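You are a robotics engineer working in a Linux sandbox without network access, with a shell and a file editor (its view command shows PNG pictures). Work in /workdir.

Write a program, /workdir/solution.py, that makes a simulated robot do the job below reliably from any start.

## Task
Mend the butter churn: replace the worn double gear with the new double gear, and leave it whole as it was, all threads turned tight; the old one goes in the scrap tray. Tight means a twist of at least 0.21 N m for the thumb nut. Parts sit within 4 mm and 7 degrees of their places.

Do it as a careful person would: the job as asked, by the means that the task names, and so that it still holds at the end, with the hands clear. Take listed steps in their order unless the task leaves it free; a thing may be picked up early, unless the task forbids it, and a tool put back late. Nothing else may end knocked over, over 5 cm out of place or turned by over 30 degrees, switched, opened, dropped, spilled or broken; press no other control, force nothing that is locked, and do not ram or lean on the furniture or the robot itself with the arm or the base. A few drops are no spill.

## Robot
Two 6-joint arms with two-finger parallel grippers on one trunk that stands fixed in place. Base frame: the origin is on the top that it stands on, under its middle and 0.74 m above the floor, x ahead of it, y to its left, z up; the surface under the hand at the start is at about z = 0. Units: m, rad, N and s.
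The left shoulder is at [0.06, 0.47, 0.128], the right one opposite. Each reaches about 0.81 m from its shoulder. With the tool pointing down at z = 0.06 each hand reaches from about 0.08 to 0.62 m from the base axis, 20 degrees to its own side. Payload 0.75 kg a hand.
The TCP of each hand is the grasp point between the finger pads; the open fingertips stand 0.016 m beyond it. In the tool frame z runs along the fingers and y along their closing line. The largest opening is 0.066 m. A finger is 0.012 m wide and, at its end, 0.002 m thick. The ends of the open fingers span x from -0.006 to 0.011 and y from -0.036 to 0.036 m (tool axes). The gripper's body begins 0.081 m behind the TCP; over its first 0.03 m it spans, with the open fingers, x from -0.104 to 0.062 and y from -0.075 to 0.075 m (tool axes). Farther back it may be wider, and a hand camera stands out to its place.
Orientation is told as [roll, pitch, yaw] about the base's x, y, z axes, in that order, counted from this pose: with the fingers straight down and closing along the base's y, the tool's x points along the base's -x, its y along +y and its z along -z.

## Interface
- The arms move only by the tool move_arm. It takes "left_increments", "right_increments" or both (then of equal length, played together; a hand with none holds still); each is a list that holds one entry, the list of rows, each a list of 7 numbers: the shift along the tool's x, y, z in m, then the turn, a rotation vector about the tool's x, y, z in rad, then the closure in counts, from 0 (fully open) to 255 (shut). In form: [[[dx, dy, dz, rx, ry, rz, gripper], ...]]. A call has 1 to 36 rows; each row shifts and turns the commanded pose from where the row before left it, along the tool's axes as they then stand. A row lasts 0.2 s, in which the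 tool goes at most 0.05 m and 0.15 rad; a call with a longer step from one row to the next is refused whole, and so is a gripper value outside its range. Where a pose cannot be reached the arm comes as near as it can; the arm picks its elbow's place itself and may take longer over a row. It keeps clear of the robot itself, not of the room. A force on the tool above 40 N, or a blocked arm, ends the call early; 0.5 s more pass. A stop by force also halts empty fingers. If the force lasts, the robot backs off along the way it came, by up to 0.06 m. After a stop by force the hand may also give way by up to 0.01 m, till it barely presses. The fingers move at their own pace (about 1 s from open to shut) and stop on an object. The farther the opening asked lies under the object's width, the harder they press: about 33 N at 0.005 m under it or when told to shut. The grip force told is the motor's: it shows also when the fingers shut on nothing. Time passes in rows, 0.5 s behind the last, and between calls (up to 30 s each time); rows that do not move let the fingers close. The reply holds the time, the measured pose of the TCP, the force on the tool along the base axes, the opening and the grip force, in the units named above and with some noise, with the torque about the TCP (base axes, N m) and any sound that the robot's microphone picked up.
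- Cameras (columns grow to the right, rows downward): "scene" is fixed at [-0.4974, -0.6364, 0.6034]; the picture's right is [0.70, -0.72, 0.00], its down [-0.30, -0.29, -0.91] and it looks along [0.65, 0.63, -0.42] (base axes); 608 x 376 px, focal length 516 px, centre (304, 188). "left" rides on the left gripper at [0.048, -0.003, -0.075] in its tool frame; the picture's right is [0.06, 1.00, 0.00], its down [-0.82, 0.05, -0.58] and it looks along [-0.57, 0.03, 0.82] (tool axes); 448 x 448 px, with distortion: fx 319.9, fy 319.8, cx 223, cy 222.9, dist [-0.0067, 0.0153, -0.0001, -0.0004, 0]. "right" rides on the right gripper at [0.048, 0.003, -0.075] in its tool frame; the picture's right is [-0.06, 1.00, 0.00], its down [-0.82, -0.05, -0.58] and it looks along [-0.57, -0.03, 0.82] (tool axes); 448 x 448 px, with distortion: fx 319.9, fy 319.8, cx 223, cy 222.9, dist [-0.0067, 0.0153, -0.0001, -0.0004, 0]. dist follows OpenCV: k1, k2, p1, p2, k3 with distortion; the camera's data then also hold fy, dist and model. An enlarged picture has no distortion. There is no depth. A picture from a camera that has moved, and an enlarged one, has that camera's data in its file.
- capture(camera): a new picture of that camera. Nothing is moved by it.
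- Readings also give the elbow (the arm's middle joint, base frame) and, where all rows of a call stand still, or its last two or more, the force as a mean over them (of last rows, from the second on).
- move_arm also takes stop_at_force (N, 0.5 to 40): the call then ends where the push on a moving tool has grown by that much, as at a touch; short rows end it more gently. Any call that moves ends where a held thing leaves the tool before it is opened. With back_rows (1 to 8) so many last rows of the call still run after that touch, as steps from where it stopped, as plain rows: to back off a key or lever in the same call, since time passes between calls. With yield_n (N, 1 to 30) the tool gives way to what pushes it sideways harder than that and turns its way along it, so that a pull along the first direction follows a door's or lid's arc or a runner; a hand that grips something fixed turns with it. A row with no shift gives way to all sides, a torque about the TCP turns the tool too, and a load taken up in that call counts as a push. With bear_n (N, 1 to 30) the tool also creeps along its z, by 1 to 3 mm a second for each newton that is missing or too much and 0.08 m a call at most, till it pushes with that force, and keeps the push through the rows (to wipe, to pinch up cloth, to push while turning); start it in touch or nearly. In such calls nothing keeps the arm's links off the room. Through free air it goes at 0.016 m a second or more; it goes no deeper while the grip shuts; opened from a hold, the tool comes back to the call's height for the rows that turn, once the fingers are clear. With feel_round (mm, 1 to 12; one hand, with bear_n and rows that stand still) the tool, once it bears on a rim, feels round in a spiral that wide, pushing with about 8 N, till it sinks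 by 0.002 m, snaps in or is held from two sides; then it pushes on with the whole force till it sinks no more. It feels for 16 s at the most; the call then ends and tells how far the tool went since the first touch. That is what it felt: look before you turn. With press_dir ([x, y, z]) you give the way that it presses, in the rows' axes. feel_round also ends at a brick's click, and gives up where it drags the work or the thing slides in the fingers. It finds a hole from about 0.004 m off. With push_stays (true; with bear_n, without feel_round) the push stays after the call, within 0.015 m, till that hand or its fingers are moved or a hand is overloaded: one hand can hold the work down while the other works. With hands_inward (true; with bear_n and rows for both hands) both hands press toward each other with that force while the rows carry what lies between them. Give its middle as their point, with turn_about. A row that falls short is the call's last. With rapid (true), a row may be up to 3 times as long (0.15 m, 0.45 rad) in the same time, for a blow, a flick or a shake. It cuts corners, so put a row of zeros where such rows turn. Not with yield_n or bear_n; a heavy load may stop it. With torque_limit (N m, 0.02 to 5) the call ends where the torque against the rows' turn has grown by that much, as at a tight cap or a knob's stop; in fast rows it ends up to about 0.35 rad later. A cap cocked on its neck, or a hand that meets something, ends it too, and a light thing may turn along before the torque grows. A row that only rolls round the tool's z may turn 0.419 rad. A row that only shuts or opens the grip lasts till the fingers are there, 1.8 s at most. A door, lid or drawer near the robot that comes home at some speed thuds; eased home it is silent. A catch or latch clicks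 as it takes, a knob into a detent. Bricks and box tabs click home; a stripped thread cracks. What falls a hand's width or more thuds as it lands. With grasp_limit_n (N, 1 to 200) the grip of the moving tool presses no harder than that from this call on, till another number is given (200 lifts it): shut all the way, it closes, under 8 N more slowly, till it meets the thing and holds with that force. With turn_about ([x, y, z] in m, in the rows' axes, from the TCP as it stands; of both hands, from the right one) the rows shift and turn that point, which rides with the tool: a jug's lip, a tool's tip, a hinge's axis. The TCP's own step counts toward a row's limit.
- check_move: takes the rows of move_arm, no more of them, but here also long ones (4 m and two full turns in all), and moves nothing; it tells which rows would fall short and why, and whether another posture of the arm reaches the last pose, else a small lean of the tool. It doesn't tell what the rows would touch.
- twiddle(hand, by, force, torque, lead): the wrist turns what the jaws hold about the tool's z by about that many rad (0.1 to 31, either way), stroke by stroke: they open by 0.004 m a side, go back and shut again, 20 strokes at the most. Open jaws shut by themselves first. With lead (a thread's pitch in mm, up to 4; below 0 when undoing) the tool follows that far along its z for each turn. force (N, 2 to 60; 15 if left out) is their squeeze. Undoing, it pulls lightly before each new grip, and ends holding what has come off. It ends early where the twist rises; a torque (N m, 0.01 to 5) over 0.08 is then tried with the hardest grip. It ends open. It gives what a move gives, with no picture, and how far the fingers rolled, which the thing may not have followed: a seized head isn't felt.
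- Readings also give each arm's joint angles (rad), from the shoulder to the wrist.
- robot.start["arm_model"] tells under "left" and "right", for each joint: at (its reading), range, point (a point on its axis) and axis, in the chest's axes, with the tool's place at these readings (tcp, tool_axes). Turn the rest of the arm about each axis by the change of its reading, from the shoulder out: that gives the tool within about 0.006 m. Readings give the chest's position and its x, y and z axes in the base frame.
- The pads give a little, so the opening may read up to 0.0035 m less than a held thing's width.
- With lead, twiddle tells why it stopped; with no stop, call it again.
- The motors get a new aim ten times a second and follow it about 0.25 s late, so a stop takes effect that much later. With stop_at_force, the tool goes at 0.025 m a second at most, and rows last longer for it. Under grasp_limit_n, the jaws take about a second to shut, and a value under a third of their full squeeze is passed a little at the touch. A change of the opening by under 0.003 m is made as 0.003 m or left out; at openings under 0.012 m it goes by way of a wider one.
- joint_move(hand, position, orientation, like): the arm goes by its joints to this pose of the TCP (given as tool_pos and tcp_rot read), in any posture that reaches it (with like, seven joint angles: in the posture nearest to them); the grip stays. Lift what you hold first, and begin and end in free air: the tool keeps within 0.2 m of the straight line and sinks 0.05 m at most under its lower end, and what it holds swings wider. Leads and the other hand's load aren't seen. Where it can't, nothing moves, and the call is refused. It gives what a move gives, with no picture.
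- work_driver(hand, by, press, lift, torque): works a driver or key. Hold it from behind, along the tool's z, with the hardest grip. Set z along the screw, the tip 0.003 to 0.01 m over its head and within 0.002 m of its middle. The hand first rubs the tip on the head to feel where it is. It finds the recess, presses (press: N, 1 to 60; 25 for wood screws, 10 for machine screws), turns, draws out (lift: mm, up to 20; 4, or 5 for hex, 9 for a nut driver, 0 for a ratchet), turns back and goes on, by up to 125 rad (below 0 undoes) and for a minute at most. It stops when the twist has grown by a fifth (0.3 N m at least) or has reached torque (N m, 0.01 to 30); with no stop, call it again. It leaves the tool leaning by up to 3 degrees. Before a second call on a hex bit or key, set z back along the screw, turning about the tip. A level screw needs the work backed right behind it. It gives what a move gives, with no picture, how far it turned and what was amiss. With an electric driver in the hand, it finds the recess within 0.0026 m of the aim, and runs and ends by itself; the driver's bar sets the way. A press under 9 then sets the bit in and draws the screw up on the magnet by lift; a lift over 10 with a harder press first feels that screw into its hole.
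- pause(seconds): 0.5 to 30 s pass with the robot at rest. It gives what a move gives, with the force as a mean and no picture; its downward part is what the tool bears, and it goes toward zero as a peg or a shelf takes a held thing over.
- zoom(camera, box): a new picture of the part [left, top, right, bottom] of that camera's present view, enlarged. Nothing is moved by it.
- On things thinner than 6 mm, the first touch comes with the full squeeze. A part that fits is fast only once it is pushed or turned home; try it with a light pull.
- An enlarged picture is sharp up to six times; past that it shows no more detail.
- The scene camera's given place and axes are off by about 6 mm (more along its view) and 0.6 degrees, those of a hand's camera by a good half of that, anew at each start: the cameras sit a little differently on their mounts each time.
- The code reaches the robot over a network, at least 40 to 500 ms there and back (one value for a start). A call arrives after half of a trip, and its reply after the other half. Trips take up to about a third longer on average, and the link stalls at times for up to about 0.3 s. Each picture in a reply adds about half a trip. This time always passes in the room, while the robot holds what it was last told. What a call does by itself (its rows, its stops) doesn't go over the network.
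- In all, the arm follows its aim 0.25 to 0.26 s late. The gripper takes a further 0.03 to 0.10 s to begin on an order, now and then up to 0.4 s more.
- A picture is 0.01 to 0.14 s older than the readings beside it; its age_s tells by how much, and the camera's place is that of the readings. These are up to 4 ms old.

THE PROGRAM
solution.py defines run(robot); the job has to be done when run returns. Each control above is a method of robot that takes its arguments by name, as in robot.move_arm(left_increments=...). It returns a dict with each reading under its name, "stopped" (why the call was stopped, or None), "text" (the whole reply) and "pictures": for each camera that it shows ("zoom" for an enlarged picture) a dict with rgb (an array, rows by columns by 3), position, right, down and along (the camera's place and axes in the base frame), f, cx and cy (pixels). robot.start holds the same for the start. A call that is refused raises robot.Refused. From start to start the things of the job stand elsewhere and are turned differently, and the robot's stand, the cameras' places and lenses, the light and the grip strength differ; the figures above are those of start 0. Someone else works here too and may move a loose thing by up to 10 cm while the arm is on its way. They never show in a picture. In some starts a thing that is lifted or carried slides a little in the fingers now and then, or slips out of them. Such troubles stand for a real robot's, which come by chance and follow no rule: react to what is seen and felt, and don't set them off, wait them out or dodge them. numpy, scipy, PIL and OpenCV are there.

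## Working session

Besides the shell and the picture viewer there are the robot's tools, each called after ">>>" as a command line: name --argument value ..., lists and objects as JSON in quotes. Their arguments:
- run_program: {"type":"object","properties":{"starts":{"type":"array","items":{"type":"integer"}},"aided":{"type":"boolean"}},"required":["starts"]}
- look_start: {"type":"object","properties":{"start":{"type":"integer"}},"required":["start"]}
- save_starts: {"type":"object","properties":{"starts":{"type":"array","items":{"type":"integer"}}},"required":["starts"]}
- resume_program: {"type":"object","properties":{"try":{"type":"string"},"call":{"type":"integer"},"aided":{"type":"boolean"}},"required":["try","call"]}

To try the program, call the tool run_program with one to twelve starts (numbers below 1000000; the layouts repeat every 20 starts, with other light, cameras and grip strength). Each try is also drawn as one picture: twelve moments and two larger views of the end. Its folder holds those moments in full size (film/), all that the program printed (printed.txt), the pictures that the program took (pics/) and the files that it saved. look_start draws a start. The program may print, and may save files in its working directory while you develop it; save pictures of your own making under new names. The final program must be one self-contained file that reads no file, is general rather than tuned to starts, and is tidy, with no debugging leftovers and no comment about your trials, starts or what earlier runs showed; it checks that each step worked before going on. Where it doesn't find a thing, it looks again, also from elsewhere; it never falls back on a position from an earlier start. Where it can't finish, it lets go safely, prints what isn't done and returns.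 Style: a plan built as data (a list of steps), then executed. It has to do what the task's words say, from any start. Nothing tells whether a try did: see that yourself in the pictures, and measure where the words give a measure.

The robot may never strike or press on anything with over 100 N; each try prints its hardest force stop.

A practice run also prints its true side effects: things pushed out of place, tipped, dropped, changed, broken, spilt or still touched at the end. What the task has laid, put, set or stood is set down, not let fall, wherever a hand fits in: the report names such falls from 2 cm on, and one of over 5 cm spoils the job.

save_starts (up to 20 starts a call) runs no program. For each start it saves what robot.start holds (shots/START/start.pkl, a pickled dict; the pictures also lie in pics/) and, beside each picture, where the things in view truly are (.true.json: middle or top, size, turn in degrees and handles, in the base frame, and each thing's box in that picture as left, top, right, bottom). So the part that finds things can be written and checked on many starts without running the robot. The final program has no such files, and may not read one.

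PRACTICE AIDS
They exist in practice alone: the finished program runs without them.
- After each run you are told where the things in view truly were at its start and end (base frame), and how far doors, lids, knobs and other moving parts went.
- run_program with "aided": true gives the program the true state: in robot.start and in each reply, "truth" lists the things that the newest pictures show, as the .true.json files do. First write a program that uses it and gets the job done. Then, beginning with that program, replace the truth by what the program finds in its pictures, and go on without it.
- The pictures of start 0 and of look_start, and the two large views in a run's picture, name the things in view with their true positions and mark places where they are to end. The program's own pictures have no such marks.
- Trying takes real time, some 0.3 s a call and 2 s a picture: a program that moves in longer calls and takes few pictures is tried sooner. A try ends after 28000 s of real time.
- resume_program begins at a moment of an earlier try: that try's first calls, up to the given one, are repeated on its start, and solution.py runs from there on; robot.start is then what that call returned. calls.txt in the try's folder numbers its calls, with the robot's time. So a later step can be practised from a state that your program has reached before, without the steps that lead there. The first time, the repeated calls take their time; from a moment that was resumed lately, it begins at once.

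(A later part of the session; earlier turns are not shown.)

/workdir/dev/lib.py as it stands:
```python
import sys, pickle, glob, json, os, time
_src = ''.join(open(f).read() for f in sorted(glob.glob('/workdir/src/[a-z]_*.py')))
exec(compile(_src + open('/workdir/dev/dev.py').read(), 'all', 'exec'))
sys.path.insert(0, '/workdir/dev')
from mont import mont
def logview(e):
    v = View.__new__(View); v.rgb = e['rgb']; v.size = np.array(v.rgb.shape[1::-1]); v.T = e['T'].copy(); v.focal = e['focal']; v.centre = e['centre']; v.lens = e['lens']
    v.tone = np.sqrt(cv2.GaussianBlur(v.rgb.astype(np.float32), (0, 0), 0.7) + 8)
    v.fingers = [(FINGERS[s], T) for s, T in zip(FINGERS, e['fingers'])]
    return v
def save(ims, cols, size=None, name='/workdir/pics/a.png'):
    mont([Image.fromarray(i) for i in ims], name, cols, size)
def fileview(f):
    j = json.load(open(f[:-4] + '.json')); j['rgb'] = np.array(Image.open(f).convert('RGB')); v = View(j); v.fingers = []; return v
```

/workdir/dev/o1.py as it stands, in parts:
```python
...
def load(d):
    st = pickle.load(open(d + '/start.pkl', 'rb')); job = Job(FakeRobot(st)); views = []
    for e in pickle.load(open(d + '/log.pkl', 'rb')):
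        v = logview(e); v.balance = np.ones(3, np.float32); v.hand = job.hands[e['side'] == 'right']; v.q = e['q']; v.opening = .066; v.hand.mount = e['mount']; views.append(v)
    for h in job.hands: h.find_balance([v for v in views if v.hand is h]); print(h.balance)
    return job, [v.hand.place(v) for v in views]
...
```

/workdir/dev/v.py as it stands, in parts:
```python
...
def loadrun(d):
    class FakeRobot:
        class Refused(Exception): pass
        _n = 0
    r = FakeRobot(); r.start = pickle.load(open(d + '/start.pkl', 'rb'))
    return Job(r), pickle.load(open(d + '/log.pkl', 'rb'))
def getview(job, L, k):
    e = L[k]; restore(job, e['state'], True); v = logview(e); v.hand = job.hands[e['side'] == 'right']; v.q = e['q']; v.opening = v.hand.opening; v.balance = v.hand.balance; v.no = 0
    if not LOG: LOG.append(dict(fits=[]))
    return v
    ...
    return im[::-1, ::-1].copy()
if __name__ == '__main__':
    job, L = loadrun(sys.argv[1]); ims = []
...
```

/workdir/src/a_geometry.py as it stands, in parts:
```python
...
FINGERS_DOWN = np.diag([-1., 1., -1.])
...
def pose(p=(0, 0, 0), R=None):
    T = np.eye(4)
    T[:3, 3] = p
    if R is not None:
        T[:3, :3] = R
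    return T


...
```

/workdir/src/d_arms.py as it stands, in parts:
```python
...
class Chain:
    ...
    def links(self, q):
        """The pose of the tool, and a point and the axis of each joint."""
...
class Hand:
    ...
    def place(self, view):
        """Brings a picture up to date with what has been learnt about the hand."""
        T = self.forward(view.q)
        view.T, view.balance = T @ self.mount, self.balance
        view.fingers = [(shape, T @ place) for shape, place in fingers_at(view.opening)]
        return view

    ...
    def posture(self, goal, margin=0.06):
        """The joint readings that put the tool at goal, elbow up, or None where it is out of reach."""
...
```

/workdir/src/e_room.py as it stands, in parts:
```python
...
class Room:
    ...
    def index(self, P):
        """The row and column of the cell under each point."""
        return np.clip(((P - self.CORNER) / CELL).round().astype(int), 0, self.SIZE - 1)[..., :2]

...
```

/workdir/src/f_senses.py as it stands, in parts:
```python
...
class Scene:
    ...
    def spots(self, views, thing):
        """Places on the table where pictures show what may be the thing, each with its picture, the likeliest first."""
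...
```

>>> run_program --starts '[40,41,42,43,44,46,47,49,50,51]' --aided true

```text
start 40: the program ran to its end; ended at 173 s after 89 calls; force stops 0; side effects: none; picture: runs/020_start40/film.png
truly, at the start (base frame, m): churn frame middle [0.046, -0.198, 0.096], turned -58.0 degrees; churn jar middle [0.046, -0.198, 0.078], turned -58.0 degrees; churn paddle middle [0.046, -0.198, 0.094], turned -58.0 degrees; gear plate middle [0.046, -0.198, 0.148], turned -58.0 degrees; crank gear middle [0.046, -0.198, 0.183], turned -58.0 degrees; gear bridge middle [0.046, -0.198, 0.16], turned -58.0 degrees; crank collar middle [0.046, -0.198, 0.183], turned -58.0 degrees; churn crank middle [0.05, -0.196, 0.208], turned -58.0 degrees; crank cap middle [0.046, -0.198, 0.211], turned -58.0 degrees; thumb nut middle [0.008, -0.137, 0.186], turned -58.0 degrees; thumb nut middle [0.084, -0.259, 0.186], turned -58.0 degrees; worn double gear middle [0.018, -0.215, 0.153], turned -58.0 degrees; churn scrap top [0.089, 0.146, 0.004], turned -73.0 degrees; door gable middle [0.33, 0.525, 0.073], turned 90.0 degrees; window gable middle [0.27, 0.525, 0.073], turned 90.0 degrees; leaflet middle [0.377, -0.234, 0.133], turned -99.0 degrees
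truly, at the end (base frame, m): churn frame middle [0.046, -0.198, 0.096], turned -58.0 degrees; churn jar middle [0.046, -0.198, 0.078], turned -58.0 degrees; churn paddle middle [0.046, -0.198, 0.094], turned -58.0 degrees; gear plate middle [0.046, -0.198, 0.148], turned -58.0 degrees; new double gear middle [0.123, -0.028, 0.011], turned 51.0 degrees; crank gear middle [0.046, -0.198, 0.183], turned -58.0 degrees; gear bridge middle [0.046, -0.198, 0.16], turned -58.0 degrees; crank collar middle [0.046, -0.198, 0.183], turned -58.0 degrees; churn crank middle [0.05, -0.196, 0.208], turned -58.0 degrees; crank cap middle [0.046, -0.198, 0.211], turned -58.0 degrees; thumb nut middle [0.008, -0.137, 0.186], turned -58.0 degrees; thumb nut middle [0.084, -0.259, 0.186], turned -58.0 degrees; worn double gear middle [0.018, -0.215, 0.153], turned -58.0 degrees; churn scrap top [0.089, 0.146, 0.004], turned -73.0 degrees; scrap tray middle [0.089, 0.146, 0.011], turned -73.0 degrees; leaflet middle [0.377, -0.234, 0.133], turned -99.0 degrees
look_round: the left hand does not reach

start 41: the program ran to its end; ended at 93 s after 46 calls; force stops 0; side effects: none; picture: runs/020_start41/film.png
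truly, at the start (base frame, m): churn frame middle [0.18, -0.143, 0.096], turned -122.0 degrees; churn jar middle [0.181, -0.143, 0.078], turned -122.0 degrees; churn paddle middle [0.181, -0.143, 0.094], turned -122.0 degrees; gear plate middle [0.181, -0.143, 0.148], turned -122.0 degrees; new double gear middle [0.153, 0.102, 0.011], turned -78.0 degrees; crank gear middle [0.181, -0.143, 0.183], turned -122.0 degrees; gear bridge middle [0.181, -0.143, 0.16], turned -122.0 degrees; crank collar middle [0.181, -0.143, 0.183], turned -122.0 degrees; churn crank middle [0.184, -0.146, 0.208], turned -122.0 degrees; crank cap middle [0.181, -0.143, 0.211], turned -122.0 degrees; thumb nut middle [0.218, -0.082, 0.186], turned -122.0 degrees; thumb nut middle [0.143, -0.204, 0.186], turned -122.0 degrees; worn double gear middle [0.153, -0.126, 0.153], turned -122.0 degrees; churn scrap top [0.309, 0.089, 0.004], turned 106.0 degrees; window gable middle [0.32, 0.575, 0.073], turned 90.0 degrees; door gable middle [0.38, 0.575, 0.073], turned 90.0 degrees
truly, at the end (base frame, m): churn frame middle [0.18, -0.143, 0.096], turned -122.0 degrees; churn jar middle [0.181, -0.143, 0.078], turned -122.0 degrees; churn paddle middle [0.181, -0.143, 0.094], turned -122.0 degrees; gear plate middle [0.181, -0.143, 0.148], turned -122.0 degrees; new double gear middle [0.153, 0.102, 0.011], turned -78.0 degrees; crank gear middle [0.181, -0.143, 0.183], turned -122.0 degrees; gear bridge middle [0.181, -0.143, 0.16], turned -122.0 degrees; crank collar middle [0.181, -0.143, 0.183], turned -122.0 degrees; churn crank middle [0.184, -0.146, 0.208], turned -122.0 degrees; crank cap middle [0.181, -0.143, 0.211], turned -122.0 degrees; thumb nut middle [0.218, -0.082, 0.186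], turned -122.0 degrees; thumb nut middle [0.143, -0.204, 0.186], turned -122.0 degrees; worn double gear middle [0.153, -0.126, 0.153], turned -122.0 degrees; churn scrap top [0.309, 0.089, 0.004], turned 106.0 degrees; scrap tray middle [0.309, 0.089, 0.011], turned 106.0 degrees; leaflet middle [0.443, -0.294, 0.133], turned -99.0 degrees

start 42: the program ran to its end; ended at 107 s after 50 calls; force stops 0; side effects: none; picture: runs/020_start42/film.png
truly, at the start (base frame, m): churn frame middle [0.204, -0.103, 0.096], turned -101.0 degrees; churn jar middle [0.204, -0.103, 0.078], turned -101.0 degrees; churn paddle middle [0.204, -0.103, 0.094], turned -101.0 degrees; gear plate middle [0.204, -0.103, 0.148], turned -101.0 degrees; new double gear middle [0.271, 0.092, 0.011], turned -134.0 degrees; crank gear middle [0.204, -0.103, 0.183], turned -101.0 degrees; gear bridge middle [0.204, -0.103, 0.16], turned -101.0 degrees; crank collar middle [0.204, -0.103, 0.183], turned -101.0 degrees; churn crank middle [0.209, -0.104, 0.208], turned -101.0 degrees; crank cap middle [0.204, -0.103, 0.211], turned -101.0 degrees; thumb nut middle [0.217, -0.032, 0.186], turned -101.0 degrees; thumb nut middle [0.191, -0.174, 0.186], turned -101.0 degrees; worn double gear middle [0.172, -0.097, 0.153], turned -101.0 degrees; leaflet middle [0.428, -0.292, 0.133], turned -89.0 degrees; window gable middle [0.32, 0.575, 0.073], turned 90.0 degrees; door gable middle [0.38, 0.575, 0.073], turned 90.0 degrees
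truly, at the end (base frame, m): churn frame middle [0.204, -0.103, 0.096], turned -101.0 degrees; churn jar middle [0.204, -0.103, 0.078], turned -101.0 degrees; churn paddle middle [0.204, -0.103, 0.094], turned -101.0 degrees; gear plate middle [0.204, -0.103, 0.148], turned -101.0 degrees; new double gear middle [0.271, 0.092, 0.011], turned -134.0 degrees; crank gear middle [0.204, -0.103, 0.183], turned -101.0 degrees; gear bridge middle [0.204, -0.103, 0.16], turned -101.0 degrees; crank collar middle [0.204, -0.103, 0.183], turned -101.0 degrees; churn crank middle [0.209, -0.104, 0.208], turned -101.0 degrees; crank cap middle [0.204, -0.103, 0.211], turned -101.0 degrees; thumb nut middle [0.217, -0.032, 0.186], turned -101.0 degrees; thumb nut middle [0.191, -0.174, 0.186], turned -101.0 degrees; worn double gear middle [0.172, -0.097, 0.153], turned -101.0 degrees; scrap tray middle [0.151, 0.22, 0.011], turned -56.0 degrees; leaflet middle [0.428, -0.292, 0.133], turned -89.0 degrees

start 43: the program ran to its end; ended at 90 s after 47 calls; force stops 0; side effects: none; picture: runs/020_start43/film.png
truly, at the start (base frame, m): churn frame middle [0.128, -0.23, 0.096], turned -29.0 degrees; churn jar middle [0.128, -0.23, 0.078], turned -29.0 degrees; gear plate middle [0.128, -0.23, 0.148], turned -29.0 degrees; new double gear middle [0.296, 0.005, 0.011], turned -115.0 degrees; crank gear middle [0.128, -0.23, 0.183], turned -29.0 degrees; gear bridge middle [0.128, -0.23, 0.16], turned -29.0 degrees; churn crank middle [0.13, -0.226, 0.208], turned -29.0 degrees; crank cap middle [0.128, -0.23, 0.211], turned -29.0 degrees; thumb nut middle [0.065, -0.196, 0.186], turned -29.0 degrees; thumb nut middle [0.191, -0.265, 0.186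], turned -29.0 degrees; worn double gear middle [0.112, -0.259, 0.153], turned -29.0 degrees; churn scrap top [0.171, 0.128, 0.004], turned -117.0 degrees; window gable middle [0.32, 0.575, 0.073], turned 90.0 degrees; door gable middle [0.38, 0.575, 0.073], turned 90.0 degrees; leaflet middle [0.45, -0.275, 0.133], turned -99.0 degrees; gingerbread wall middle [0.44, 0.575, 0.045], turned 90.0 degrees
truly, at the end (base frame, m): churn frame middle [0.128, -0.23, 0.096], turned -29.0 degrees; churn jar middle [0.128, -0.23, 0.078], turned -29.0 degrees; churn paddle middle [0.128, -0.23, 0.094], turned -29.0 degrees; gear plate middle [0.128, -0.23, 0.148], turned -29.0 degrees; small gear middle [0.128, -0.23, 0.148], turned -29.0 degrees; new double gear middle [0.296, 0.005, 0.011], turned -115.0 degrees; crank gear middle [0.128, -0.23, 0.183], turned -29.0 degrees; gear bridge middle [0.128, -0.23, 0.16], turned -29.0 degrees; crank collar middle [0.128, -0.23, 0.183], turned -29.0 degrees; churn crank middle [0.13, -0.226, 0.208], turned -29.0 degrees; crank cap middle [0.128, -0.23, 0.211], turned -29.0 degrees; thumb nut middle [0.065, -0.196, 0.186], turned -29.0 degrees; thumb nut middle [0.191, -0.265, 0.186], turned -29.0 degrees; worn double gear middle [0.112, -0.259, 0.153], turned -29.0 degrees; churn scrap top [0.171, 0.128, 0.004], turned -117.0 degrees; scrap tray middle [0.171, 0.128, 0.011], turned -117.0 degrees

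start 44: the program ran to its end; ended at 100 s after 46 calls; force stops 0; side effects: none; picture: runs/020_start44/film.png
truly, at the start (base frame, m): churn frame middle [0.027, -0.202, 0.096], turned -74.0 degrees; churn jar middle [0.027, -0.202, 0.078], turned -74.0 degrees; churn paddle middle [0.027, -0.202, 0.094], turned -74.0 degrees; gear plate middle [0.027, -0.202, 0.148], turned -74.0 degrees; small gear middle [0.027, -0.202, 0.148], turned -74.0 degrees; new double gear middle [0.166, 0.026, 0.011], turned -160.0 degrees; crank gear middle [0.027, -0.202, 0.183], turned -74.0 degrees; gear bridge middle [0.027, -0.202, 0.16], turned -74.0 degrees; crank collar middle [0.027, -0.202, 0.183], turned -74.0 degrees; churn crank middle [0.031, -0.2, 0.208], turned -74.0 degrees; crank cap middle [0.027, -0.202, 0.211], turned -74.0 degrees; thumb nut middle [0.007, -0.132, 0.186], turned -74.0 degrees; thumb nut middle [0.047, -0.271, 0.186], turned -74.0 degrees; worn double gear middle [-0.005, -0.211, 0.153], turned -74.0 degrees; churn scrap top [0.289, 0.086, 0.004], turned 81.0 degrees; door gable middle [0.33, 0.525, 0.073], turned 90.0 degrees
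truly, at the end (base frame, m): churn frame middle [0.027, -0.202, 0.096], turned -74.0 degrees; churn jar middle [0.027, -0.202, 0.078], turned -74.0 degrees; churn paddle middle [0.027, -0.202, 0.094], turned -74.0 degrees; gear plate middle [0.027, -0.202, 0.148], turned -74.0 degrees; small gear middle [0.027, -0.202, 0.148], turned -74.0 degrees; new double gear middle [0.166, 0.026, 0.011], turned -160.0 degrees; crank gear middle [0.027, -0.202, 0.183], turned -74.0 degrees; gear bridge middle [0.027, -0.202, 0.16], turned -74.0 degrees; crank collar middle [0.027, -0.202, 0.183], turned -74.0 degrees; churn crank middle [0.031, -0.2, 0.208], turned -74.0 degrees; crank cap middle [0.027, -0.202, 0.211], turned -74.0 degrees; thumb nut middle [0.007, -0.132, 0.186], turned -74.0 degrees; thumb nut middle [0.047, -0.271, 0.186], turned -74.0 degrees; worn double gear middle [-0.005, -0.211, 0.153], turned -74.0 degrees; churn scrap top [0.289, 0.086, 0.004], turned 81.0 degrees; scrap tray middle [0.289, 0.086, 0.011], turned 81.0 degrees

start 46: the program ran to its end; ended at 97 s after 46 calls; force stops 0; side effects: none; picture: runs/020_start46/film.png
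truly, at the start (base frame, m): churn frame middle [0.199, -0.152, 0.096], turned -80.0 degrees; churn jar middle [0.199, -0.152, 0.078], turned -80.0 degrees; churn paddle middle [0.199, -0.152, 0.094], turned -80.0 degrees; gear plate middle [0.199, -0.152, 0.148], turned -80.0 degrees; new double gear middle [0.218, 0.282, 0.011], turned 123.0 degrees; crank gear middle [0.199, -0.152, 0.183], turned -80.0 degrees; gear bridge middle [0.199, -0.152, 0.16], turned -80.0 degrees; crank collar middle [0.199, -0.152, 0.183], turned -80.0 degrees; churn crank middle [0.203, -0.151, 0.208], turned -80.0 degrees; crank cap middle [0.199, -0.152, 0.211], turned -80.0 degrees; thumb nut middle [0.187, -0.081, 0.186], turned -80.0 degrees; thumb nut middle [0.211, -0.223, 0.186], turned -80.0 degrees; worn double gear middle [0.167, -0.157, 0.153], turned -80.0 degrees; window gable middle [0.32, 0.575, 0.073], turned 90.0 degrees; leaflet middle [0.437, -0.266, 0.133], turned -102.0 degrees; door gable middle [0.38, 0.575, 0.073], turned 90.0 degrees
truly, at the end (base frame, m): churn frame middle [0.199, -0.152, 0.096], turned -80.0 degrees; churn jar middle [0.199, -0.152, 0.078], turned -80.0 degrees; churn paddle middle [0.199, -0.152, 0.094], turned -80.0 degrees; gear plate middle [0.199, -0.152, 0.148], turned -80.0 degrees; new double gear middle [0.218, 0.282, 0.011], turned 123.0 degrees; crank gear middle [0.199, -0.152, 0.183], turned -80.0 degrees; gear bridge middle [0.199, -0.152, 0.16], turned -80.0 degrees; crank collar middle [0.199, -0.152, 0.183], turned -80.0 degrees; churn crank middle [0.203, -0.151, 0.208], turned -80.0 degrees; crank cap middle [0.199, -0.152, 0.211], turned -80.0 degrees; thumb nut middle [0.187, -0.081, 0.186], turned -80.0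 degrees; thumb nut middle [0.211, -0.223, 0.186], turned -80.0 degrees; worn double gear middle [0.167, -0.157, 0.153], turned -80.0 degrees; scrap tray middle [0.144, 0.157, 0.011], turned 41.0 degrees; window gable middle [0.32, 0.575, 0.073], turned 90.0 degrees; door gable middle [0.38, 0.575, 0.073], turned 90.0 degrees

start 47: the program ran to its end; ended at 101 s after 46 calls; force stops 0; side effects: none; picture: runs/020_start47/film.png
truly, at the start (base frame, m): churn frame middle [0.155, -0.159, 0.096], turned -128.0 degrees; churn jar middle [0.155, -0.159, 0.078], turned -128.0 degrees; churn paddle middle [0.155, -0.159, 0.094], turned -128.0 degrees; gear plate middle [0.155, -0.159, 0.148], turned -128.0 degrees; new double gear middle [0.292, 0.142, 0.011], turned -144.0 degrees; crank gear middle [0.155, -0.159, 0.183], turned -128.0 degrees; gear bridge middle [0.155, -0.159, 0.16], turned -128.0 degrees; crank collar middle [0.155, -0.159, 0.183], turned -128.0 degrees; churn crank middle [0.159, -0.161, 0.208], turned -128.0 degrees; crank cap middle [0.155, -0.159, 0.211], turned -128.0 degrees; thumb nut middle [0.199, -0.102, 0.186], turned -128.0 degrees; thumb nut middle [0.111, -0.215, 0.186], turned -128.0 degrees; worn double gear middle [0.13, -0.139, 0.153], turned -128.0 degrees; window gable middle [0.32, 0.575, 0.073], turned 90.0 degrees; leaflet middle [0.403, -0.213, 0.133], turned -87.0 degrees; door gable middle [0.38, 0.575, 0.073], turned 90.0 degrees
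truly, at the end (base frame, m): churn frame middle [0.155, -0.159, 0.096], turned -128.0 degrees; churn jar middle [0.155, -0.159, 0.078], turned -128.0 degrees; churn paddle middle [0.155, -0.159, 0.094], turned -128.0 degrees; gear plate middle [0.155, -0.159, 0.148], turned -128.0 degrees; new double gear middle [0.292, 0.142, 0.011], turned -144.0 degrees; crank gear middle [0.155, -0.159, 0.183], turned -128.0 degrees; gear bridge middle [0.155, -0.159, 0.16], turned -128.0 degrees; crank collar middle [0.155, -0.159, 0.183], turned -128.0 degrees; churn crank middle [0.159, -0.161, 0.208], turned -128.0 degrees; crank cap middle [0.155, -0.159, 0.211], turned -128.0 degrees; thumb nut middle [0.199, -0.102, 0.186], turned -128.0 degrees; thumb nut middle [0.111, -0.215, 0.186], turned -128.0 degrees; worn double gear middle [0.13, -0.139, 0.153], turned -128.0 degrees; scrap tray middle [0.095, 0.141, 0.011], turned -97.0 degrees; leaflet middle [0.403, -0.213, 0.133], turned -87.0 degrees; window gable middle [0.32, 0.575, 0.073], turned 90.0 degrees

start 49: the program ran to its end; ended at 88 s after 46 calls; force stops 0; side effects: none; picture: runs/020_start49/film.png
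truly, at the start (base frame, m): churn frame middle [0.134, -0.216, 0.096], turned -139.0 degrees; churn jar middle [0.134, -0.216, 0.078], turned -139.0 degrees; churn paddle middle [0.134, -0.216, 0.094], turned -139.0 degrees; gear plate middle [0.134, -0.216, 0.148], turned -139.0 degrees; new double gear middle [0.242, 0.062, 0.011], turned -98.0 degrees; crank gear middle [0.134, -0.216, 0.183], turned -139.0 degrees; gear bridge middle [0.134, -0.216, 0.16], turned -139.0 degrees; crank collar middle [0.134, -0.216, 0.183], turned -139.0 degrees; churn crank middle [0.137, -0.219, 0.208], turned -139.0 degrees; crank cap middle [0.134, -0.216, 0.211], turned -139.0 degrees; thumb nut middle [0.188, -0.169, 0.186], turned -139.0 degrees; thumb nut middle [0.079, -0.263, 0.186], turned -139.0 degrees; worn double gear middle [0.113, -0.191, 0.153], turned -139.0 degrees; churn scrap top [0.041, 0.152, 0.004], turned 10.0 degrees; window gable middle [0.32, 0.575, 0.073], turned 90.0 degrees; leaflet middle [0.421, -0.276, 0.133], turned -89.0 degrees
truly, at the end (base frame, m): churn frame middle [0.134, -0.216, 0.096], turned -139.0 degrees; churn jar middle [0.134, -0.216, 0.078], turned -139.0 degrees; churn paddle middle [0.134, -0.216, 0.094], turned -139.0 degrees; gear plate middle [0.134, -0.216, 0.148], turned -139.0 degrees; new double gear middle [0.242, 0.062, 0.011], turned -98.0 degrees; crank gear middle [0.134, -0.216, 0.183], turned -139.0 degrees; gear bridge middle [0.134, -0.216, 0.16], turned -139.0 degrees; crank collar middle [0.134, -0.216, 0.183], turned -139.0 degrees; churn crank middle [0.137, -0.219, 0.208], turned -139.0 degrees; crank cap middle [0.134, -0.216, 0.211], turned -139.0 degrees; thumb nut middle [0.188, -0.169,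 0.186], turned -139.0 degrees; thumb nut middle [0.079, -0.263, 0.186], turned -139.0 degrees; worn double gear middle [0.113, -0.191, 0.153], turned -139.0 degrees; churn scrap top [0.041, 0.152, 0.004], turned 10.0 degrees; scrap tray middle [0.041, 0.152, 0.011], turned 10.0 degrees; leaflet middle [0.421, -0.276, 0.133], turned -89.0 degrees

start 50: the program ran to its end; ended at 258 s after 129 calls; force stops 0; side effects: ginger house leaflet is still touched; picture: runs/020_start50/film.png
truly, at the start (base frame, m): churn frame middle [0.143, -0.241, 0.096], turned -132.0 degrees; churn jar middle [0.143, -0.241, 0.078], turned -132.0 degrees; churn paddle middle [0.143, -0.241, 0.094], turned -132.0 degrees; gear plate middle [0.143, -0.241, 0.148], turned -132.0 degrees; new double gear middle [0.213, -0.001, 0.011], turned -13.0 degrees; crank gear middle [0.143, -0.241, 0.183], turned -132.0 degrees; gear bridge middle [0.143, -0.241, 0.16], turned -132.0 degrees; crank collar middle [0.143, -0.241, 0.183], turned -132.0 degrees; churn crank middle [0.147, -0.244, 0.208], turned -132.0 degrees; crank cap middle [0.143, -0.241, 0.211], turned -132.0 degrees; thumb nut middle [0.192, -0.187, 0.186], turned -132.0 degrees; thumb nut middle [0.095, -0.294, 0.186], turned -132.0 degrees; worn double gear middle [0.119, -0.219, 0.153], turned -132.0 degrees; churn scrap top [0.112, 0.21, 0.004], turned 141.0 degrees; leaflet middle [0.398, -0.276, 0.133], turned -91.0 degrees; window gable middle [0.32, 0.575, 0.073], turned 90.0 degrees
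truly, at the end (base frame, m): churn frame middle [0.143, -0.241, 0.096], turned -132.0 degrees; churn jar middle [0.143, -0.241, 0.078], turned -132.0 degrees; churn paddle middle [0.143, -0.241, 0.094], turned -132.0 degrees; gear plate middle [0.143, -0.241, 0.148], turned -132.0 degrees; new double gear middle [0.213, -0.001, 0.011], turned -13.0 degrees; crank gear middle [0.143, -0.241, 0.183], turned -132.0 degrees; gear bridge middle [0.143, -0.241, 0.16], turned -132.0 degrees; crank collar middle [0.143, -0.241, 0.183], turned -132.0 degrees; churn crank middle [0.147, -0.244, 0.208], turned -132.0 degrees; crank cap middle [0.143, -0.241, 0.211], turned -132.0 degrees; thumb nut middle [0.192, -0.187, 0.186], turned -132.0 degrees; thumb nut middle [0.095, -0.294, 0.186], turned -132.0 degrees; worn double gear middle [0.119, -0.219, 0.153], turned -132.0 degrees; churn scrap top [0.112, 0.21, 0.004], turned 141.0 degrees; scrap tray middle [0.112, 0.21, 0.011], turned 141.0 degrees; leaflet middle [0.398, -0.276, 0.133], turned -91.0 degrees
look_round: the left hand was stopped on its way
look_round: the left hand was stopped on its way
look_round: the left hand was stopped on its way
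Not done: look_round

start 51: the program ran to its end; ended at 97 s after 46 calls; force stops 0; side effects: none; picture: runs/020_start51/film.png
truly, at the start (base frame, m): churn frame middle [0.154, -0.033, 0.096], turned -89.0 degrees; churn jar middle [0.154, -0.033, 0.078], turned -89.0 degrees; churn paddle middle [0.154, -0.033, 0.094], turned -89.0 degrees; gear plate middle [0.154, -0.033, 0.148], turned -89.0 degrees; new double gear middle [0.173, 0.126, 0.011], turned -125.0 degrees; crank gear middle [0.154, -0.033, 0.183], turned -89.0 degrees; gear bridge middle [0.154, -0.033, 0.16], turned -89.0 degrees; crank collar middle [0.154, -0.033, 0.183], turned -89.0 degrees; churn crank middle [0.159, -0.033, 0.208], turned -89.0 degrees; crank cap middle [0.154, -0.033, 0.211], turned -89.0 degrees; thumb nut middle [0.153, 0.039, 0.186], turned -89.0 degrees; thumb nut middle [0.156, -0.105, 0.186], turned -89.0 degrees; worn double gear middle [0.122, -0.033, 0.153], turned -89.0 degrees; churn scrap top [0.008, 0.164, 0.004], turned -119.0 degrees; window gable middle [0.32, 0.575, 0.073], turned 90.0 degrees; door gable middle [0.38, 0.575, 0.073], turned 90.0 degrees
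truly, at the end (base frame, m): churn frame middle [0.154, -0.033, 0.096], turned -89.0 degrees; churn jar middle [0.154, -0.033, 0.078], turned -89.0 degrees; churn paddle middle [0.154, -0.033, 0.094], turned -89.0 degrees; gear plate middle [0.154, -0.033, 0.148], turned -89.0 degrees; small gear middle [0.154, -0.033, 0.148], turned -89.0 degrees; new double gear middle [0.173, 0.126, 0.011], turned -125.0 degrees; crank gear middle [0.154, -0.033, 0.183], turned -89.0 degrees; gear bridge middle [0.154, -0.033, 0.16], turned -89.0 degrees; crank collar middle [0.154, -0.033, 0.183], turned -89.0 degrees; churn crank middle [0.159, -0.033, 0.208], turned -89.0 degrees; crank cap middle [0.154, -0.033, 0.211], turned -89.0 degrees; thumb nut middle [0.153, 0.039, 0.186], turned -89.0 degrees; thumb nut middle [0.156, -0.105, 0.186], turned -89.0 degrees; worn double gear middle [0.122, -0.033, 0.153], turned -89.0 degrees; churn scrap top [0.008, 0.164, 0.004], turned -119.0 degrees; scrap tray middle [0.008, 0.164, 0.011], turned -119.0 degrees
```

```bash
cd /workdir; grep -v '^    [lr] #' runs/020_start50/out.txt | cut -c1-150 | head -60; grep -n 'blocked\|stopped\|force' runs/020_start50/out.txt | head -5 | cut -c1-300
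```

```text
== look_round from call 1
  recognise[10] churn [ 149.19 -256.11    0.  ] 0.66/464 0.68/755 0.86/919 [ 162.53 -232.14    2.03] yaw -133.6 tilt 2.5
  recognise[12] churn [ 162.53 -232.14    0.  ] 0.70/618 0.82/932 0.64/753 [ 160.84 -235.59    0.13] yaw -133.4 tilt 2.4
  recognise[13] churn [ 138.51 -237.2     0.  ] 0.73/673 0.89/1064 0.70/942 [ 136.87 -235.11    0.01] yaw -132.6 tilt 0.3
  recognise[14] churn [ 138.29 -235.58    0.  ] 0.78/690 0.84/1083 0.68/826 [ 137.39 -235.28   -0.41] yaw -131.6 tilt 0.3
  recognise[15] churn [ 138.34 -235.81    0.  ] 0.80/591 0.86/904 0.69/765 [ 139.41 -237.77    0.22] yaw -131.5 tilt 0.3
  recognise[16] churn [ 139.1  -237.04    0.  ] 0.87/497 0.88/930 0.80/726 [ 150.99 -236.21    1.99] yaw -129.7 tilt 0.9
  recognise[17] churn [ 140.49 -236.51    0.  ] 0.89/600 0.90/1105 0.81/825 [ 139.   -234.49    0.84] yaw -132.0 tilt 0.4
  recognise[18] churn [ 142.69 -237.21    0.  ] 0.88/567 0.88/978 0.74/748 [ 140.36 -237.74   -0.32] yaw -132.2 tilt 0.2
  recognise[19] churn [ 144.13 -238.66    0.  ] 0.89/531 0.89/955 0.77/705 [ 144.37 -238.46   -0.87] yaw -132.6 tilt 0.2
look_round: the left hand was stopped on its way
  recognise[30] churn [ 136.2  -260.19    0.  ] 0.64/468 0.71/800 0.86/929 [ 144.57 -236.91   -0.02] yaw -132.7 tilt 0.4
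  recognise[32] churn [ 144.57 -236.91    0.  ] 0.75/622 0.83/933 0.65/764 [ 144.22 -237.94    0.22] yaw -132.7 tilt 0.1
  recognise[33] churn [ 138.26 -237.53    0.  ] 0.75/668 0.88/1046 0.69/927 [ 136.58 -236.6    -0.08] yaw -132.6 tilt 0.1
  recognise[34] churn [ 138.25 -234.73    0.  ] 0.76/663 0.82/1051 0.69/824 [ 136.72 -235.69   -0.1 ] yaw -132.2 tilt 0.4
  recognise[35] churn [ 137.72 -236.89    0.  ] 0.80/597 0.87/930 0.68/751 [ 138.51 -238.14   -0.06] yaw -131.7 tilt 0.2
  recognise[36] churn [ 138.32 -237.26    0.  ] 0.90/509 0.89/937 0.81/730 [ 150.64 -234.99    1.63] yaw -129.7 tilt 1.0
  recognise[37] churn [ 140.23 -237.07    0.  ] 0.88/587 0.87/1063 0.81/810 [ 139.46 -235.42    0.76] yaw -131.9 tilt 0.4
  recognise[38] churn [ 141.84 -237.65    0.  ] 0.86/553 0.86/975 0.75/774 [ 139.18 -238.31   -0.53] yaw -132.0 tilt 0.1
  recognise[39] churn [ 143.17 -239.25    0.  ] 0.87/518 0.88/935 0.79/709 [ 143.88 -239.28   -0.54] yaw -132.5 tilt 0.1
look_round: the left hand was stopped on its way
  recognise[50] churn [ 136.03 -261.3     0.  ] 0.63/456 0.69/779 0.86/939 [ 144.42 -237.96   -0.14] yaw -132.6 tilt 0.3
  recognise[52] churn [ 144.42 -237.96    0.  ] 0.73/625 0.83/947 0.65/779 [ 144.17 -239.36   -0.03] yaw -132.7 tilt 0.1
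  recognise[53] churn [ 138.3  -237.42    0.  ] 0.74/697 0.90/1084 0.71/968 [ 136.1  -235.6     0.02] yaw -132.5 tilt 0.2
  recognise[54] churn [ 138.24 -233.8     0.  ] 0.78/702 0.84/1094 0.68/822 [ 136.94 -234.22    0.15] yaw -131.7 tilt 0.3
  recognise[55] churn [ 137.55 -235.58    0.  ] 0.79/579 0.87/913 0.69/755 [ 137.83 -236.54    0.78] yaw -131.1 tilt 0.1
  recognise[56] churn [ 137.72 -237.33    0.  ] 0.88/509 0.88/931 0.80/714 [ 151.05 -235.28    2.01] yaw -129.6 tilt 1.0
  recognise[57] churn [ 139.91 -237.53    0.  ] 0.87/583 0.88/1079 0.83/834 [ 138.04 -235.28    0.07] yaw -131.9 tilt 0.4
  recognise[58] churn [ 142.97 -238.48    0.  ] 0.85/553 0.88/970 0.75/764 [ 141.26 -240.12   -0.6 ] yaw -132.3 tilt 0.0
  recognise[59] churn [ 144.17 -240.28    0.  ] 0.90/533 0.87/939 0.79/717 [ 143.7  -239.15   -0.57] yaw -132.8 tilt 0.2
look_round: the left hand was stopped on its way
   done False real 295 cpu 38
bias
   [ 0.01  0.14  0.42  0.57 -0.78 -3.03  0.57  0.08  0.01  0.07  0.07  0.05]
   [-1.78  0.04 -0.17  2.15  1.2  -1.63  0.63 -0.14 -0.01 -0.12  0.09 -0.03]
   ('churn', array([ 144.14, -239.73,    0.  ]), -133)
Not done: look_round
33:    l #44 t86 travel<look_at<find p [ 85.06 347.69 267.21] r0.31 miss [  5.95 -15.4  103.51   2.33  -0.88   3.92] F [ 1.2 -3.9  1. ] Mz 0.00 w66.1 the left upper arm leant on something, up to 46 N | hardest press of base, trunk or arm so far: 46 N | stopped in row 27 (left hand): the arm was bloc
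34:look_round: the left hand was stopped on its way
66:    l #87 t172 travel<look_at<find p [ 80.09 343.03 261.3 ] r0.13 miss [  1.08 -19.6   97.59   2.77   0.24  -0.59] F [-0.3 -3.1 -0.2] Mz 0.01 w66.1 the left upper arm leant on something, up to 44 N | hardest press of base, trunk or arm so far: 46 N | stopped in row 27 (left hand): the arm was blo
67:look_round: the left hand was stopped on its way
99:    l #130 t258 travel<look_at<find p [ 81.06 340.96 259.41] r0.15 miss [  2.05 -20.45  95.69   2.53  -0.05  -0.15] F [-0.4 -2.7 -1.5] Mz 0.01 w66.1 the left upper arm leant on something, up to 45 N | hardest press of base, trunk or arm so far: 46 N | stopped in row 27 (left hand): the arm was bl
```

```bash
cd /workdir; grep -v '^    [lr] #' runs/020_start40/out.txt | cut -c1-150 | head -30
```

```text
== look_round from call 1
  recognise[9] churn [323.32 322.11   0.  ] 0.37/168 0.39/228 0.41/282 [330.34 322.32 -14.49] yaw -83.3 tilt 0.6
  recognise[0] churn [312.78 487.61   0.  ] 0.33/230 0.36/348 0.34/343 [304.45 512.87   0.98] yaw 44.9 tilt 1.3
  recognise[11] churn [  61.41 -219.13    0.  ] 0.71/506 0.76/807 0.88/994 [  59.18 -204.99   -2.28] yaw -58.9 tilt 1.1
  recognise[12] churn [  59.18 -204.99    0.  ] 0.65/674 0.87/1065 0.72/816 [  54.77 -206.39   -2.28] yaw -59.0 tilt 1.1
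  recognise[13] churn [  52.55 -197.22    0.  ] 0.72/724 0.87/1038 0.67/873 [  50.39 -197.61    0.12] yaw -58.8 tilt 0.1
  recognise[14] churn [  51.11 -194.38    0.  ] 0.86/694 0.87/1165 0.77/891 [  51.24 -194.81   -0.27] yaw -58.2 tilt 0.2
  recognise[15] churn [  50.97 -195.65    0.  ] 0.84/600 0.89/1000 0.77/777 [  51.14 -195.17    0.26] yaw -57.9 tilt 0.3
  recognise[16] churn [  50.93 -195.74    0.  ] 0.77/459 0.76/741 0.63/667 [  24.58 -209.94    5.3 ] yaw -61.9 tilt 1.6
  recognise[17] churn [  55.05 -195.98    0.  ] 0.74/547 0.83/955 0.65/751 [  60.95 -196.52    1.06] yaw -58.8 tilt 0.5
  recognise[18] churn [  49.76 -195.91    0.  ] 0.79/557 0.84/959 0.69/924 [  50.   -197.12    1.58] yaw -57.8 tilt 0.2
  recognise[19] churn [  48.32 -196.44    0.  ] 0.76/525 0.79/808 0.60/678 [  49.13 -195.36    0.59] yaw -57.8 tilt 0.5
look_round: the left hand does not reach
  recognise[29] churn [315.71 347.72   0.  ] 0.42/152 0.39/234 0.33/173 [278.62 350.22  10.19] yaw 56.5 tilt 4.8
  recognise[31] churn [  51.98 -211.63    0.  ] 0.75/459 0.78/730 0.88/903 [  49.04 -197.34   -0.34] yaw -57.7 tilt 0.3
  recognise[32] churn [  49.04 -197.34    0.  ] 0.66/691 0.87/1074 0.73/837 [  48.4 -197.4    0. ] yaw -57.8 tilt 0.1
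  recognise[33] churn [  52.12 -198.19    0.  ] 0.78/742 0.88/1056 0.68/888 [  49.91 -198.32    0.15] yaw -58.9 tilt 0.1
  recognise[34] churn [  50.87 -194.53    0.  ] 0.87/702 0.87/1154 0.76/881 [  51.03 -195.17    0.  ] yaw -58.2 tilt 0.1
  recognise[35] churn [  50.83 -195.91    0.  ] 0.84/594 0.90/1001 0.76/762 [  50.89 -195.06    0.02] yaw -58.1 tilt 0.1
  recognise[36] churn [  50.67 -195.31    0.  ] 0.76/445 0.78/742 0.63/670 [  23.59 -209.1     5.67] yaw -62.0 tilt 1.6
  recognise[37] churn [  54.94 -195.67    0.  ] 0.76/566 0.83/976 0.66/770 [  62.37 -196.89    1.  ] yaw -58.8 tilt 0.6
  recognise[38] churn [  48.89 -195.73    0.  ] 0.78/563 0.84/955 0.70/913 [  48.73 -197.27    1.47] yaw -57.7 tilt 0.2
  recognise[39] churn [  47.51 -196.46    0.  ] 0.78/536 0.80/810 0.63/704 [  47.96 -194.9     0.46] yaw -57.7 tilt 0.5
  recognise[40] scrap tray [ 85.21 157.99   0.  ] 0.96/230 [ 88.56 147.68  -7.47] yaw 107.9 tilt 0.5
  recognise[41] new gear [120.25 -32.39   0.  ] 0.87/363 [121.84 -26.48   0.57] yaw 15.4 tilt 0.6
   done True real 216 cpu 33
bias
   [ 0.45 -0.44  0.84 -2.71  0.82  3.64  0.52 -0.06  0.02  0.23  0.23 -0.06]
   [ 0.67  0.26 -0.55  0.41 -0.8  -0.48  0.52  0.19 -0.01 -0.06  0.18 -0.01]
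   ('churn', array([  47.82, -195.55,    0.  ]), -58)
```

```bash
cd /workdir; python3 - <<'E'
exec(open('/workdir/dev/v.py').read().split("if __name__")[0])
job,L=loadrun('runs/020_start50')
ims=[L[k]['rgb'] for k in range(6)]
save(ims+[np.array(Image.open(sorted(glob.glob('runs/020_start50/film/*'))[-1]).convert('RGB').resize((448,448)))],4,400)
for r in ('020_start50','020_start40'):
    job,L=loadrun('runs/'+r)
    vs=[getview(job,L,k) for k in range(20)]
    vs=[v.hand.place(v) for v in vs]
    print([(vs.index(v),np.round(p,2)) for p,v in job.spots(vs,job.tray)])
E
```

```text
[(4, array([0.11, 0.22, 0.  ])), (5, array([0.12, 0.21, 0.  ])), (1, array([0.1 , 0.22, 0.  ])), (9, array([0.12, 0.21, 0.  ])), (10, array([0.12, 0.22, 0.  ])), (15, array([0.12, 0.21, 0.  ])), (12, array([0.12, 0.22, 0.  ])), (3, array([0.13, 0.18, 0.  ]))]
[(3, array([0.08, 0.16, 0.  ])), (9, array([0.09, 0.15, 0.  ])), (12, array([0.09, 0.15, 0.  ])), (5, array([0.09, 0.15, 0.  ])), (10, array([0.09, 0.15, 0.  ])), (15, array([0.08, 0.15, 0.  ])), (4, array([0.08, 0.15, 0.  ])), (1, array([0.09, 0.16, 0.  ]))]
```

View /workdir/pics/a.png

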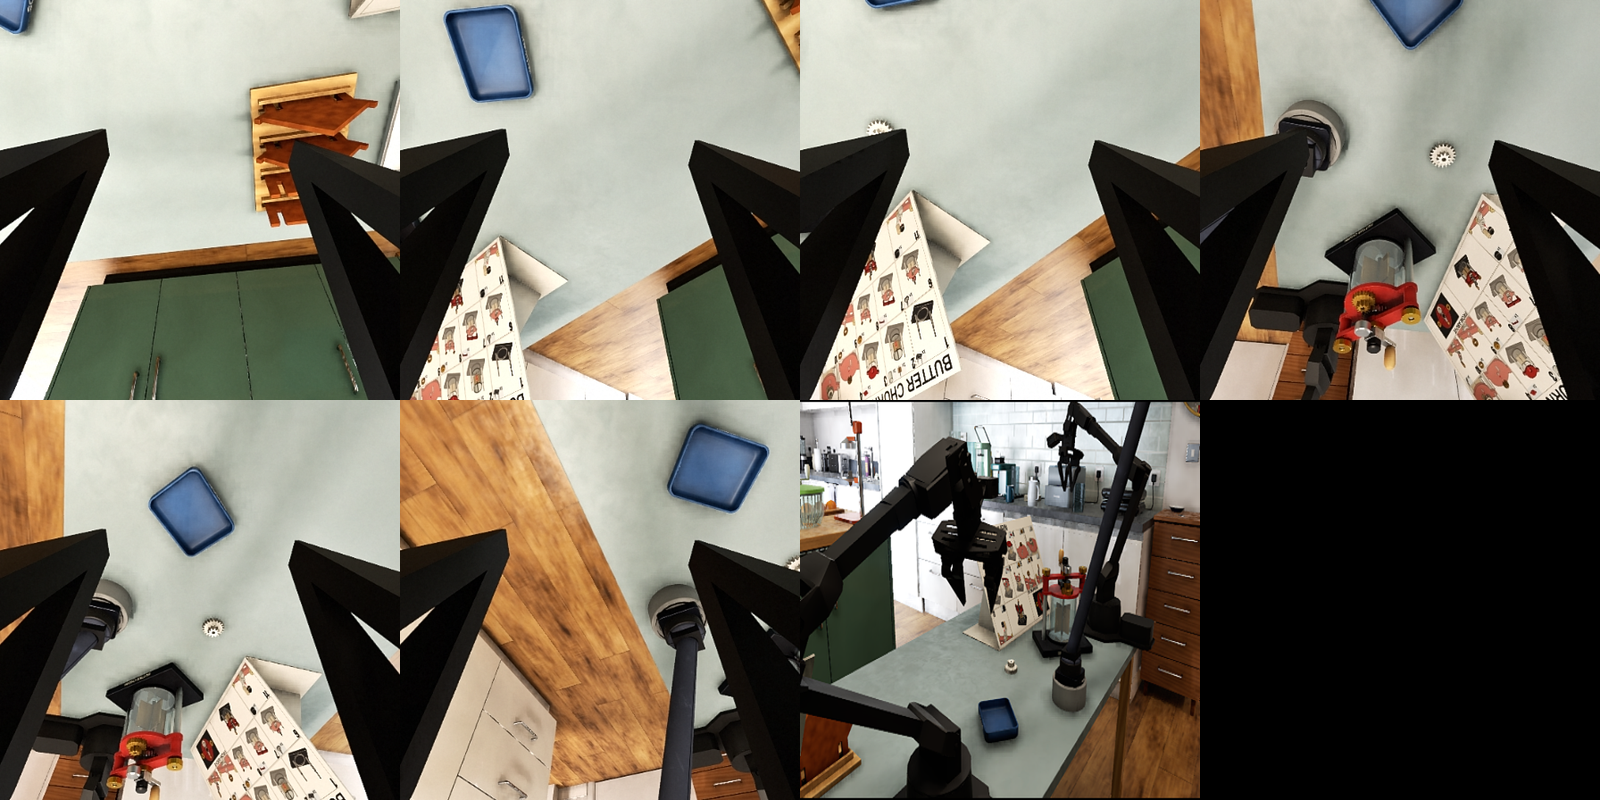

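```bash
cd /workdir; python3 - <<'E'
exec(open('/workdir/dev/v.py').read().split("if __name__")[0])
job,L=loadrun('runs/020_start50')
h=job.hands[0]
print(h.chain.low,h.chain.high,h.chain.rest, h.chain.points)
M=pickle.load(open('runs/020_start50/moves.pkl','rb'))
for m in M[:23]:
    hh=job.hands[m['side']=='right']
    print(m['side'],m['who'],m['q'],hh.chain.links(m['q'])[1][2]-hh.shoulder, m['ok'])
for d in (.1,.14,.18,.22,.26,.3):
    print(d,[None if (q:=h.posture(pose(h.shoulder*[1,1,0]+[d,0,z],FINGERS_DOWN))) is None else round(q[1],2) for z in (.02,.06,.1,.16,.22,.3,.36)])
LL=pickle.load(open('dev/layouts.pkl','rb'))
for s in range(20): print(s,[(x['centre'],x['yaw'],x['size']) for x in LL[s] if 'leaflet' in x['name'] and x['centre'][1]>0])
E
```

```text
[-3.05 -1.82  0.03 -3.05 -1.83 -3.05] [3.05 1.22 3.11 3.05 2.2  3.05] [ 0.   -0.33  1.55 -0.    1.92 -0.  ] [[0.06 0.47 0.08]
 [0.06 0.47 0.13]
 [0.02 0.47 0.43]
 [0.21 0.47 0.5 ]
 [0.3  0.47 0.53]
 [0.3  0.47 0.43]]
left travel<survey<look_round [ 0.18 -0.54  1.61  0.    2.07  0.  ] [-0.1   0.02  0.29] True
left travel<survey<look_round [ 0.79 -0.42  1.53 -0.    2.04 -0.  ] [-0.05  0.05  0.3 ] True
left travel<survey<look_round [ 0.87 -0.03  1.16 -0.    2.02  0.  ] [ 0.03 -0.04  0.3 ] True
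left travel<survey<look_round [ 1.4  -0.04  1.15 -0.    2.03 -0.01] [ 0.01 -0.05  0.3 ] True
left travel<survey<look_round [ 1.32 -0.54  1.61  0.    2.07  0.01] [-0.03  0.1   0.29] True
left travel<survey<look_round [ 2.   -0.48  1.58 -0.    2.05 -0.  ] [0.04 0.08 0.29] True
left travel<rest<travel [-0.01 -0.43  1.52  0.01  2.03 -0.  ] [-0.07 -0.    0.3 ] True
right travel<survey<look_round [ 0.18 -0.55  1.61  0.    2.07  0.01] [-0.1  -0.02  0.29] True
right travel<survey<look_round [ 0.79 -0.42  1.53 -0.01  2.03 -0.01] [-0.05 -0.05  0.3 ] True
right travel<survey<look_round [ 0.87 -0.03  1.15 -0.01  2.02  0.  ] [0.03 0.04 0.3 ] True
right travel<survey<look_round [ 1.4  -0.03  1.16  0.    2.02 -0.01] [0.01 0.05 0.3 ] True
right travel<survey<look_round [ 1.32 -0.55  1.62  0.    2.07  0.02] [-0.03 -0.1   0.29] True
right travel<survey<look_round [ 2.01 -0.47  1.58 -0.01  2.05 -0.01] [ 0.04 -0.08  0.29] True
right travel<look_at<calibrate [ 1.17 -0.43  1.64  0.01  1.93  0.01] [-0.03 -0.07  0.3 ] True
right travel<look_at<calibrate [ 1.08 -0.38  1.67 -0.04  1.83 -1.4 ] [-0.03 -0.05  0.3 ] True
right travel<look_at<calibrate [ 1.46 -0.5   1.76 -0.07  1.75  1.4 ] [-0.01 -0.09  0.29] True
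right travel<look_at<calibrate [ 1.44 -0.98  1.93 -0.12  1.79  0.17] [-0.03 -0.21  0.22] True
right travel<rest<travel [-0.14 -0.42  1.53  0.04  2.   -0.09] [-0.07  0.01  0.3 ] True
left travel<look_at<calibrate [ 1.47  0.36  0.73 -0.02  1.59 -0.01] [ 0.02 -0.16  0.26] True
left travel<look_at<calibrate [1.5  0.5  0.62 0.04 1.46 1.1 ] [ 0.01 -0.19  0.24] True
left travel<look_at<calibrate [ 1.37  0.48  0.64 -0.03  1.49 -1.06] [ 0.04 -0.19  0.24] True
left travel<look_at<calibrate [1.46 0.34 0.8  0.   1.49 0.04] [ 0.02 -0.15  0.26] True
left travel<look_at<find [ 1.61 -1.06  2.2  -0.16  1.58  0.31] [0.01 0.23 0.2 ] False
0.1 [np.float64(-0.67), np.float64(-0.81), np.float64(-0.88), np.float64(-0.91), np.float64(-0.89), np.float64(-0.8), None]
0.14 [np.float64(-0.46), np.float64(-0.6), np.float64(-0.68), np.float64(-0.74), np.float64(-0.74), np.float64(-0.68), np.float64(-0.6)]
0.18 [np.float64(-0.3), np.float64(-0.43), np.float64(-0.51), np.float64(-0.58), np.float64(-0.6), np.float64(-0.56), np.float64(-0.48)]
0.22 [np.float64(-0.16), np.float64(-0.28), np.float64(-0.36), np.float64(-0.44), np.float64(-0.46), np.float64(-0.43), np.float64(-0.36)]
0.26 [np.float64(-0.04), np.float64(-0.15), np.float64(-0.22), np.float64(-0.3), np.float64(-0.33), np.float64(-0.3), np.float64(-0.24)]
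0.3 [np.float64(0.07), np.float64(-0.02), np.float64(-0.09), np.float64(-0.17), np.float64(-0.19), np.float64(-0.17), np.float64(-0.1)]
0 []
1 []
2 []
3 []
4 []
5 []
6 []
7 []
8 []
9 []
10 []
11 []
12 []
13 []
14 []
15 []
16 []
17 []
18 []
19 []
```

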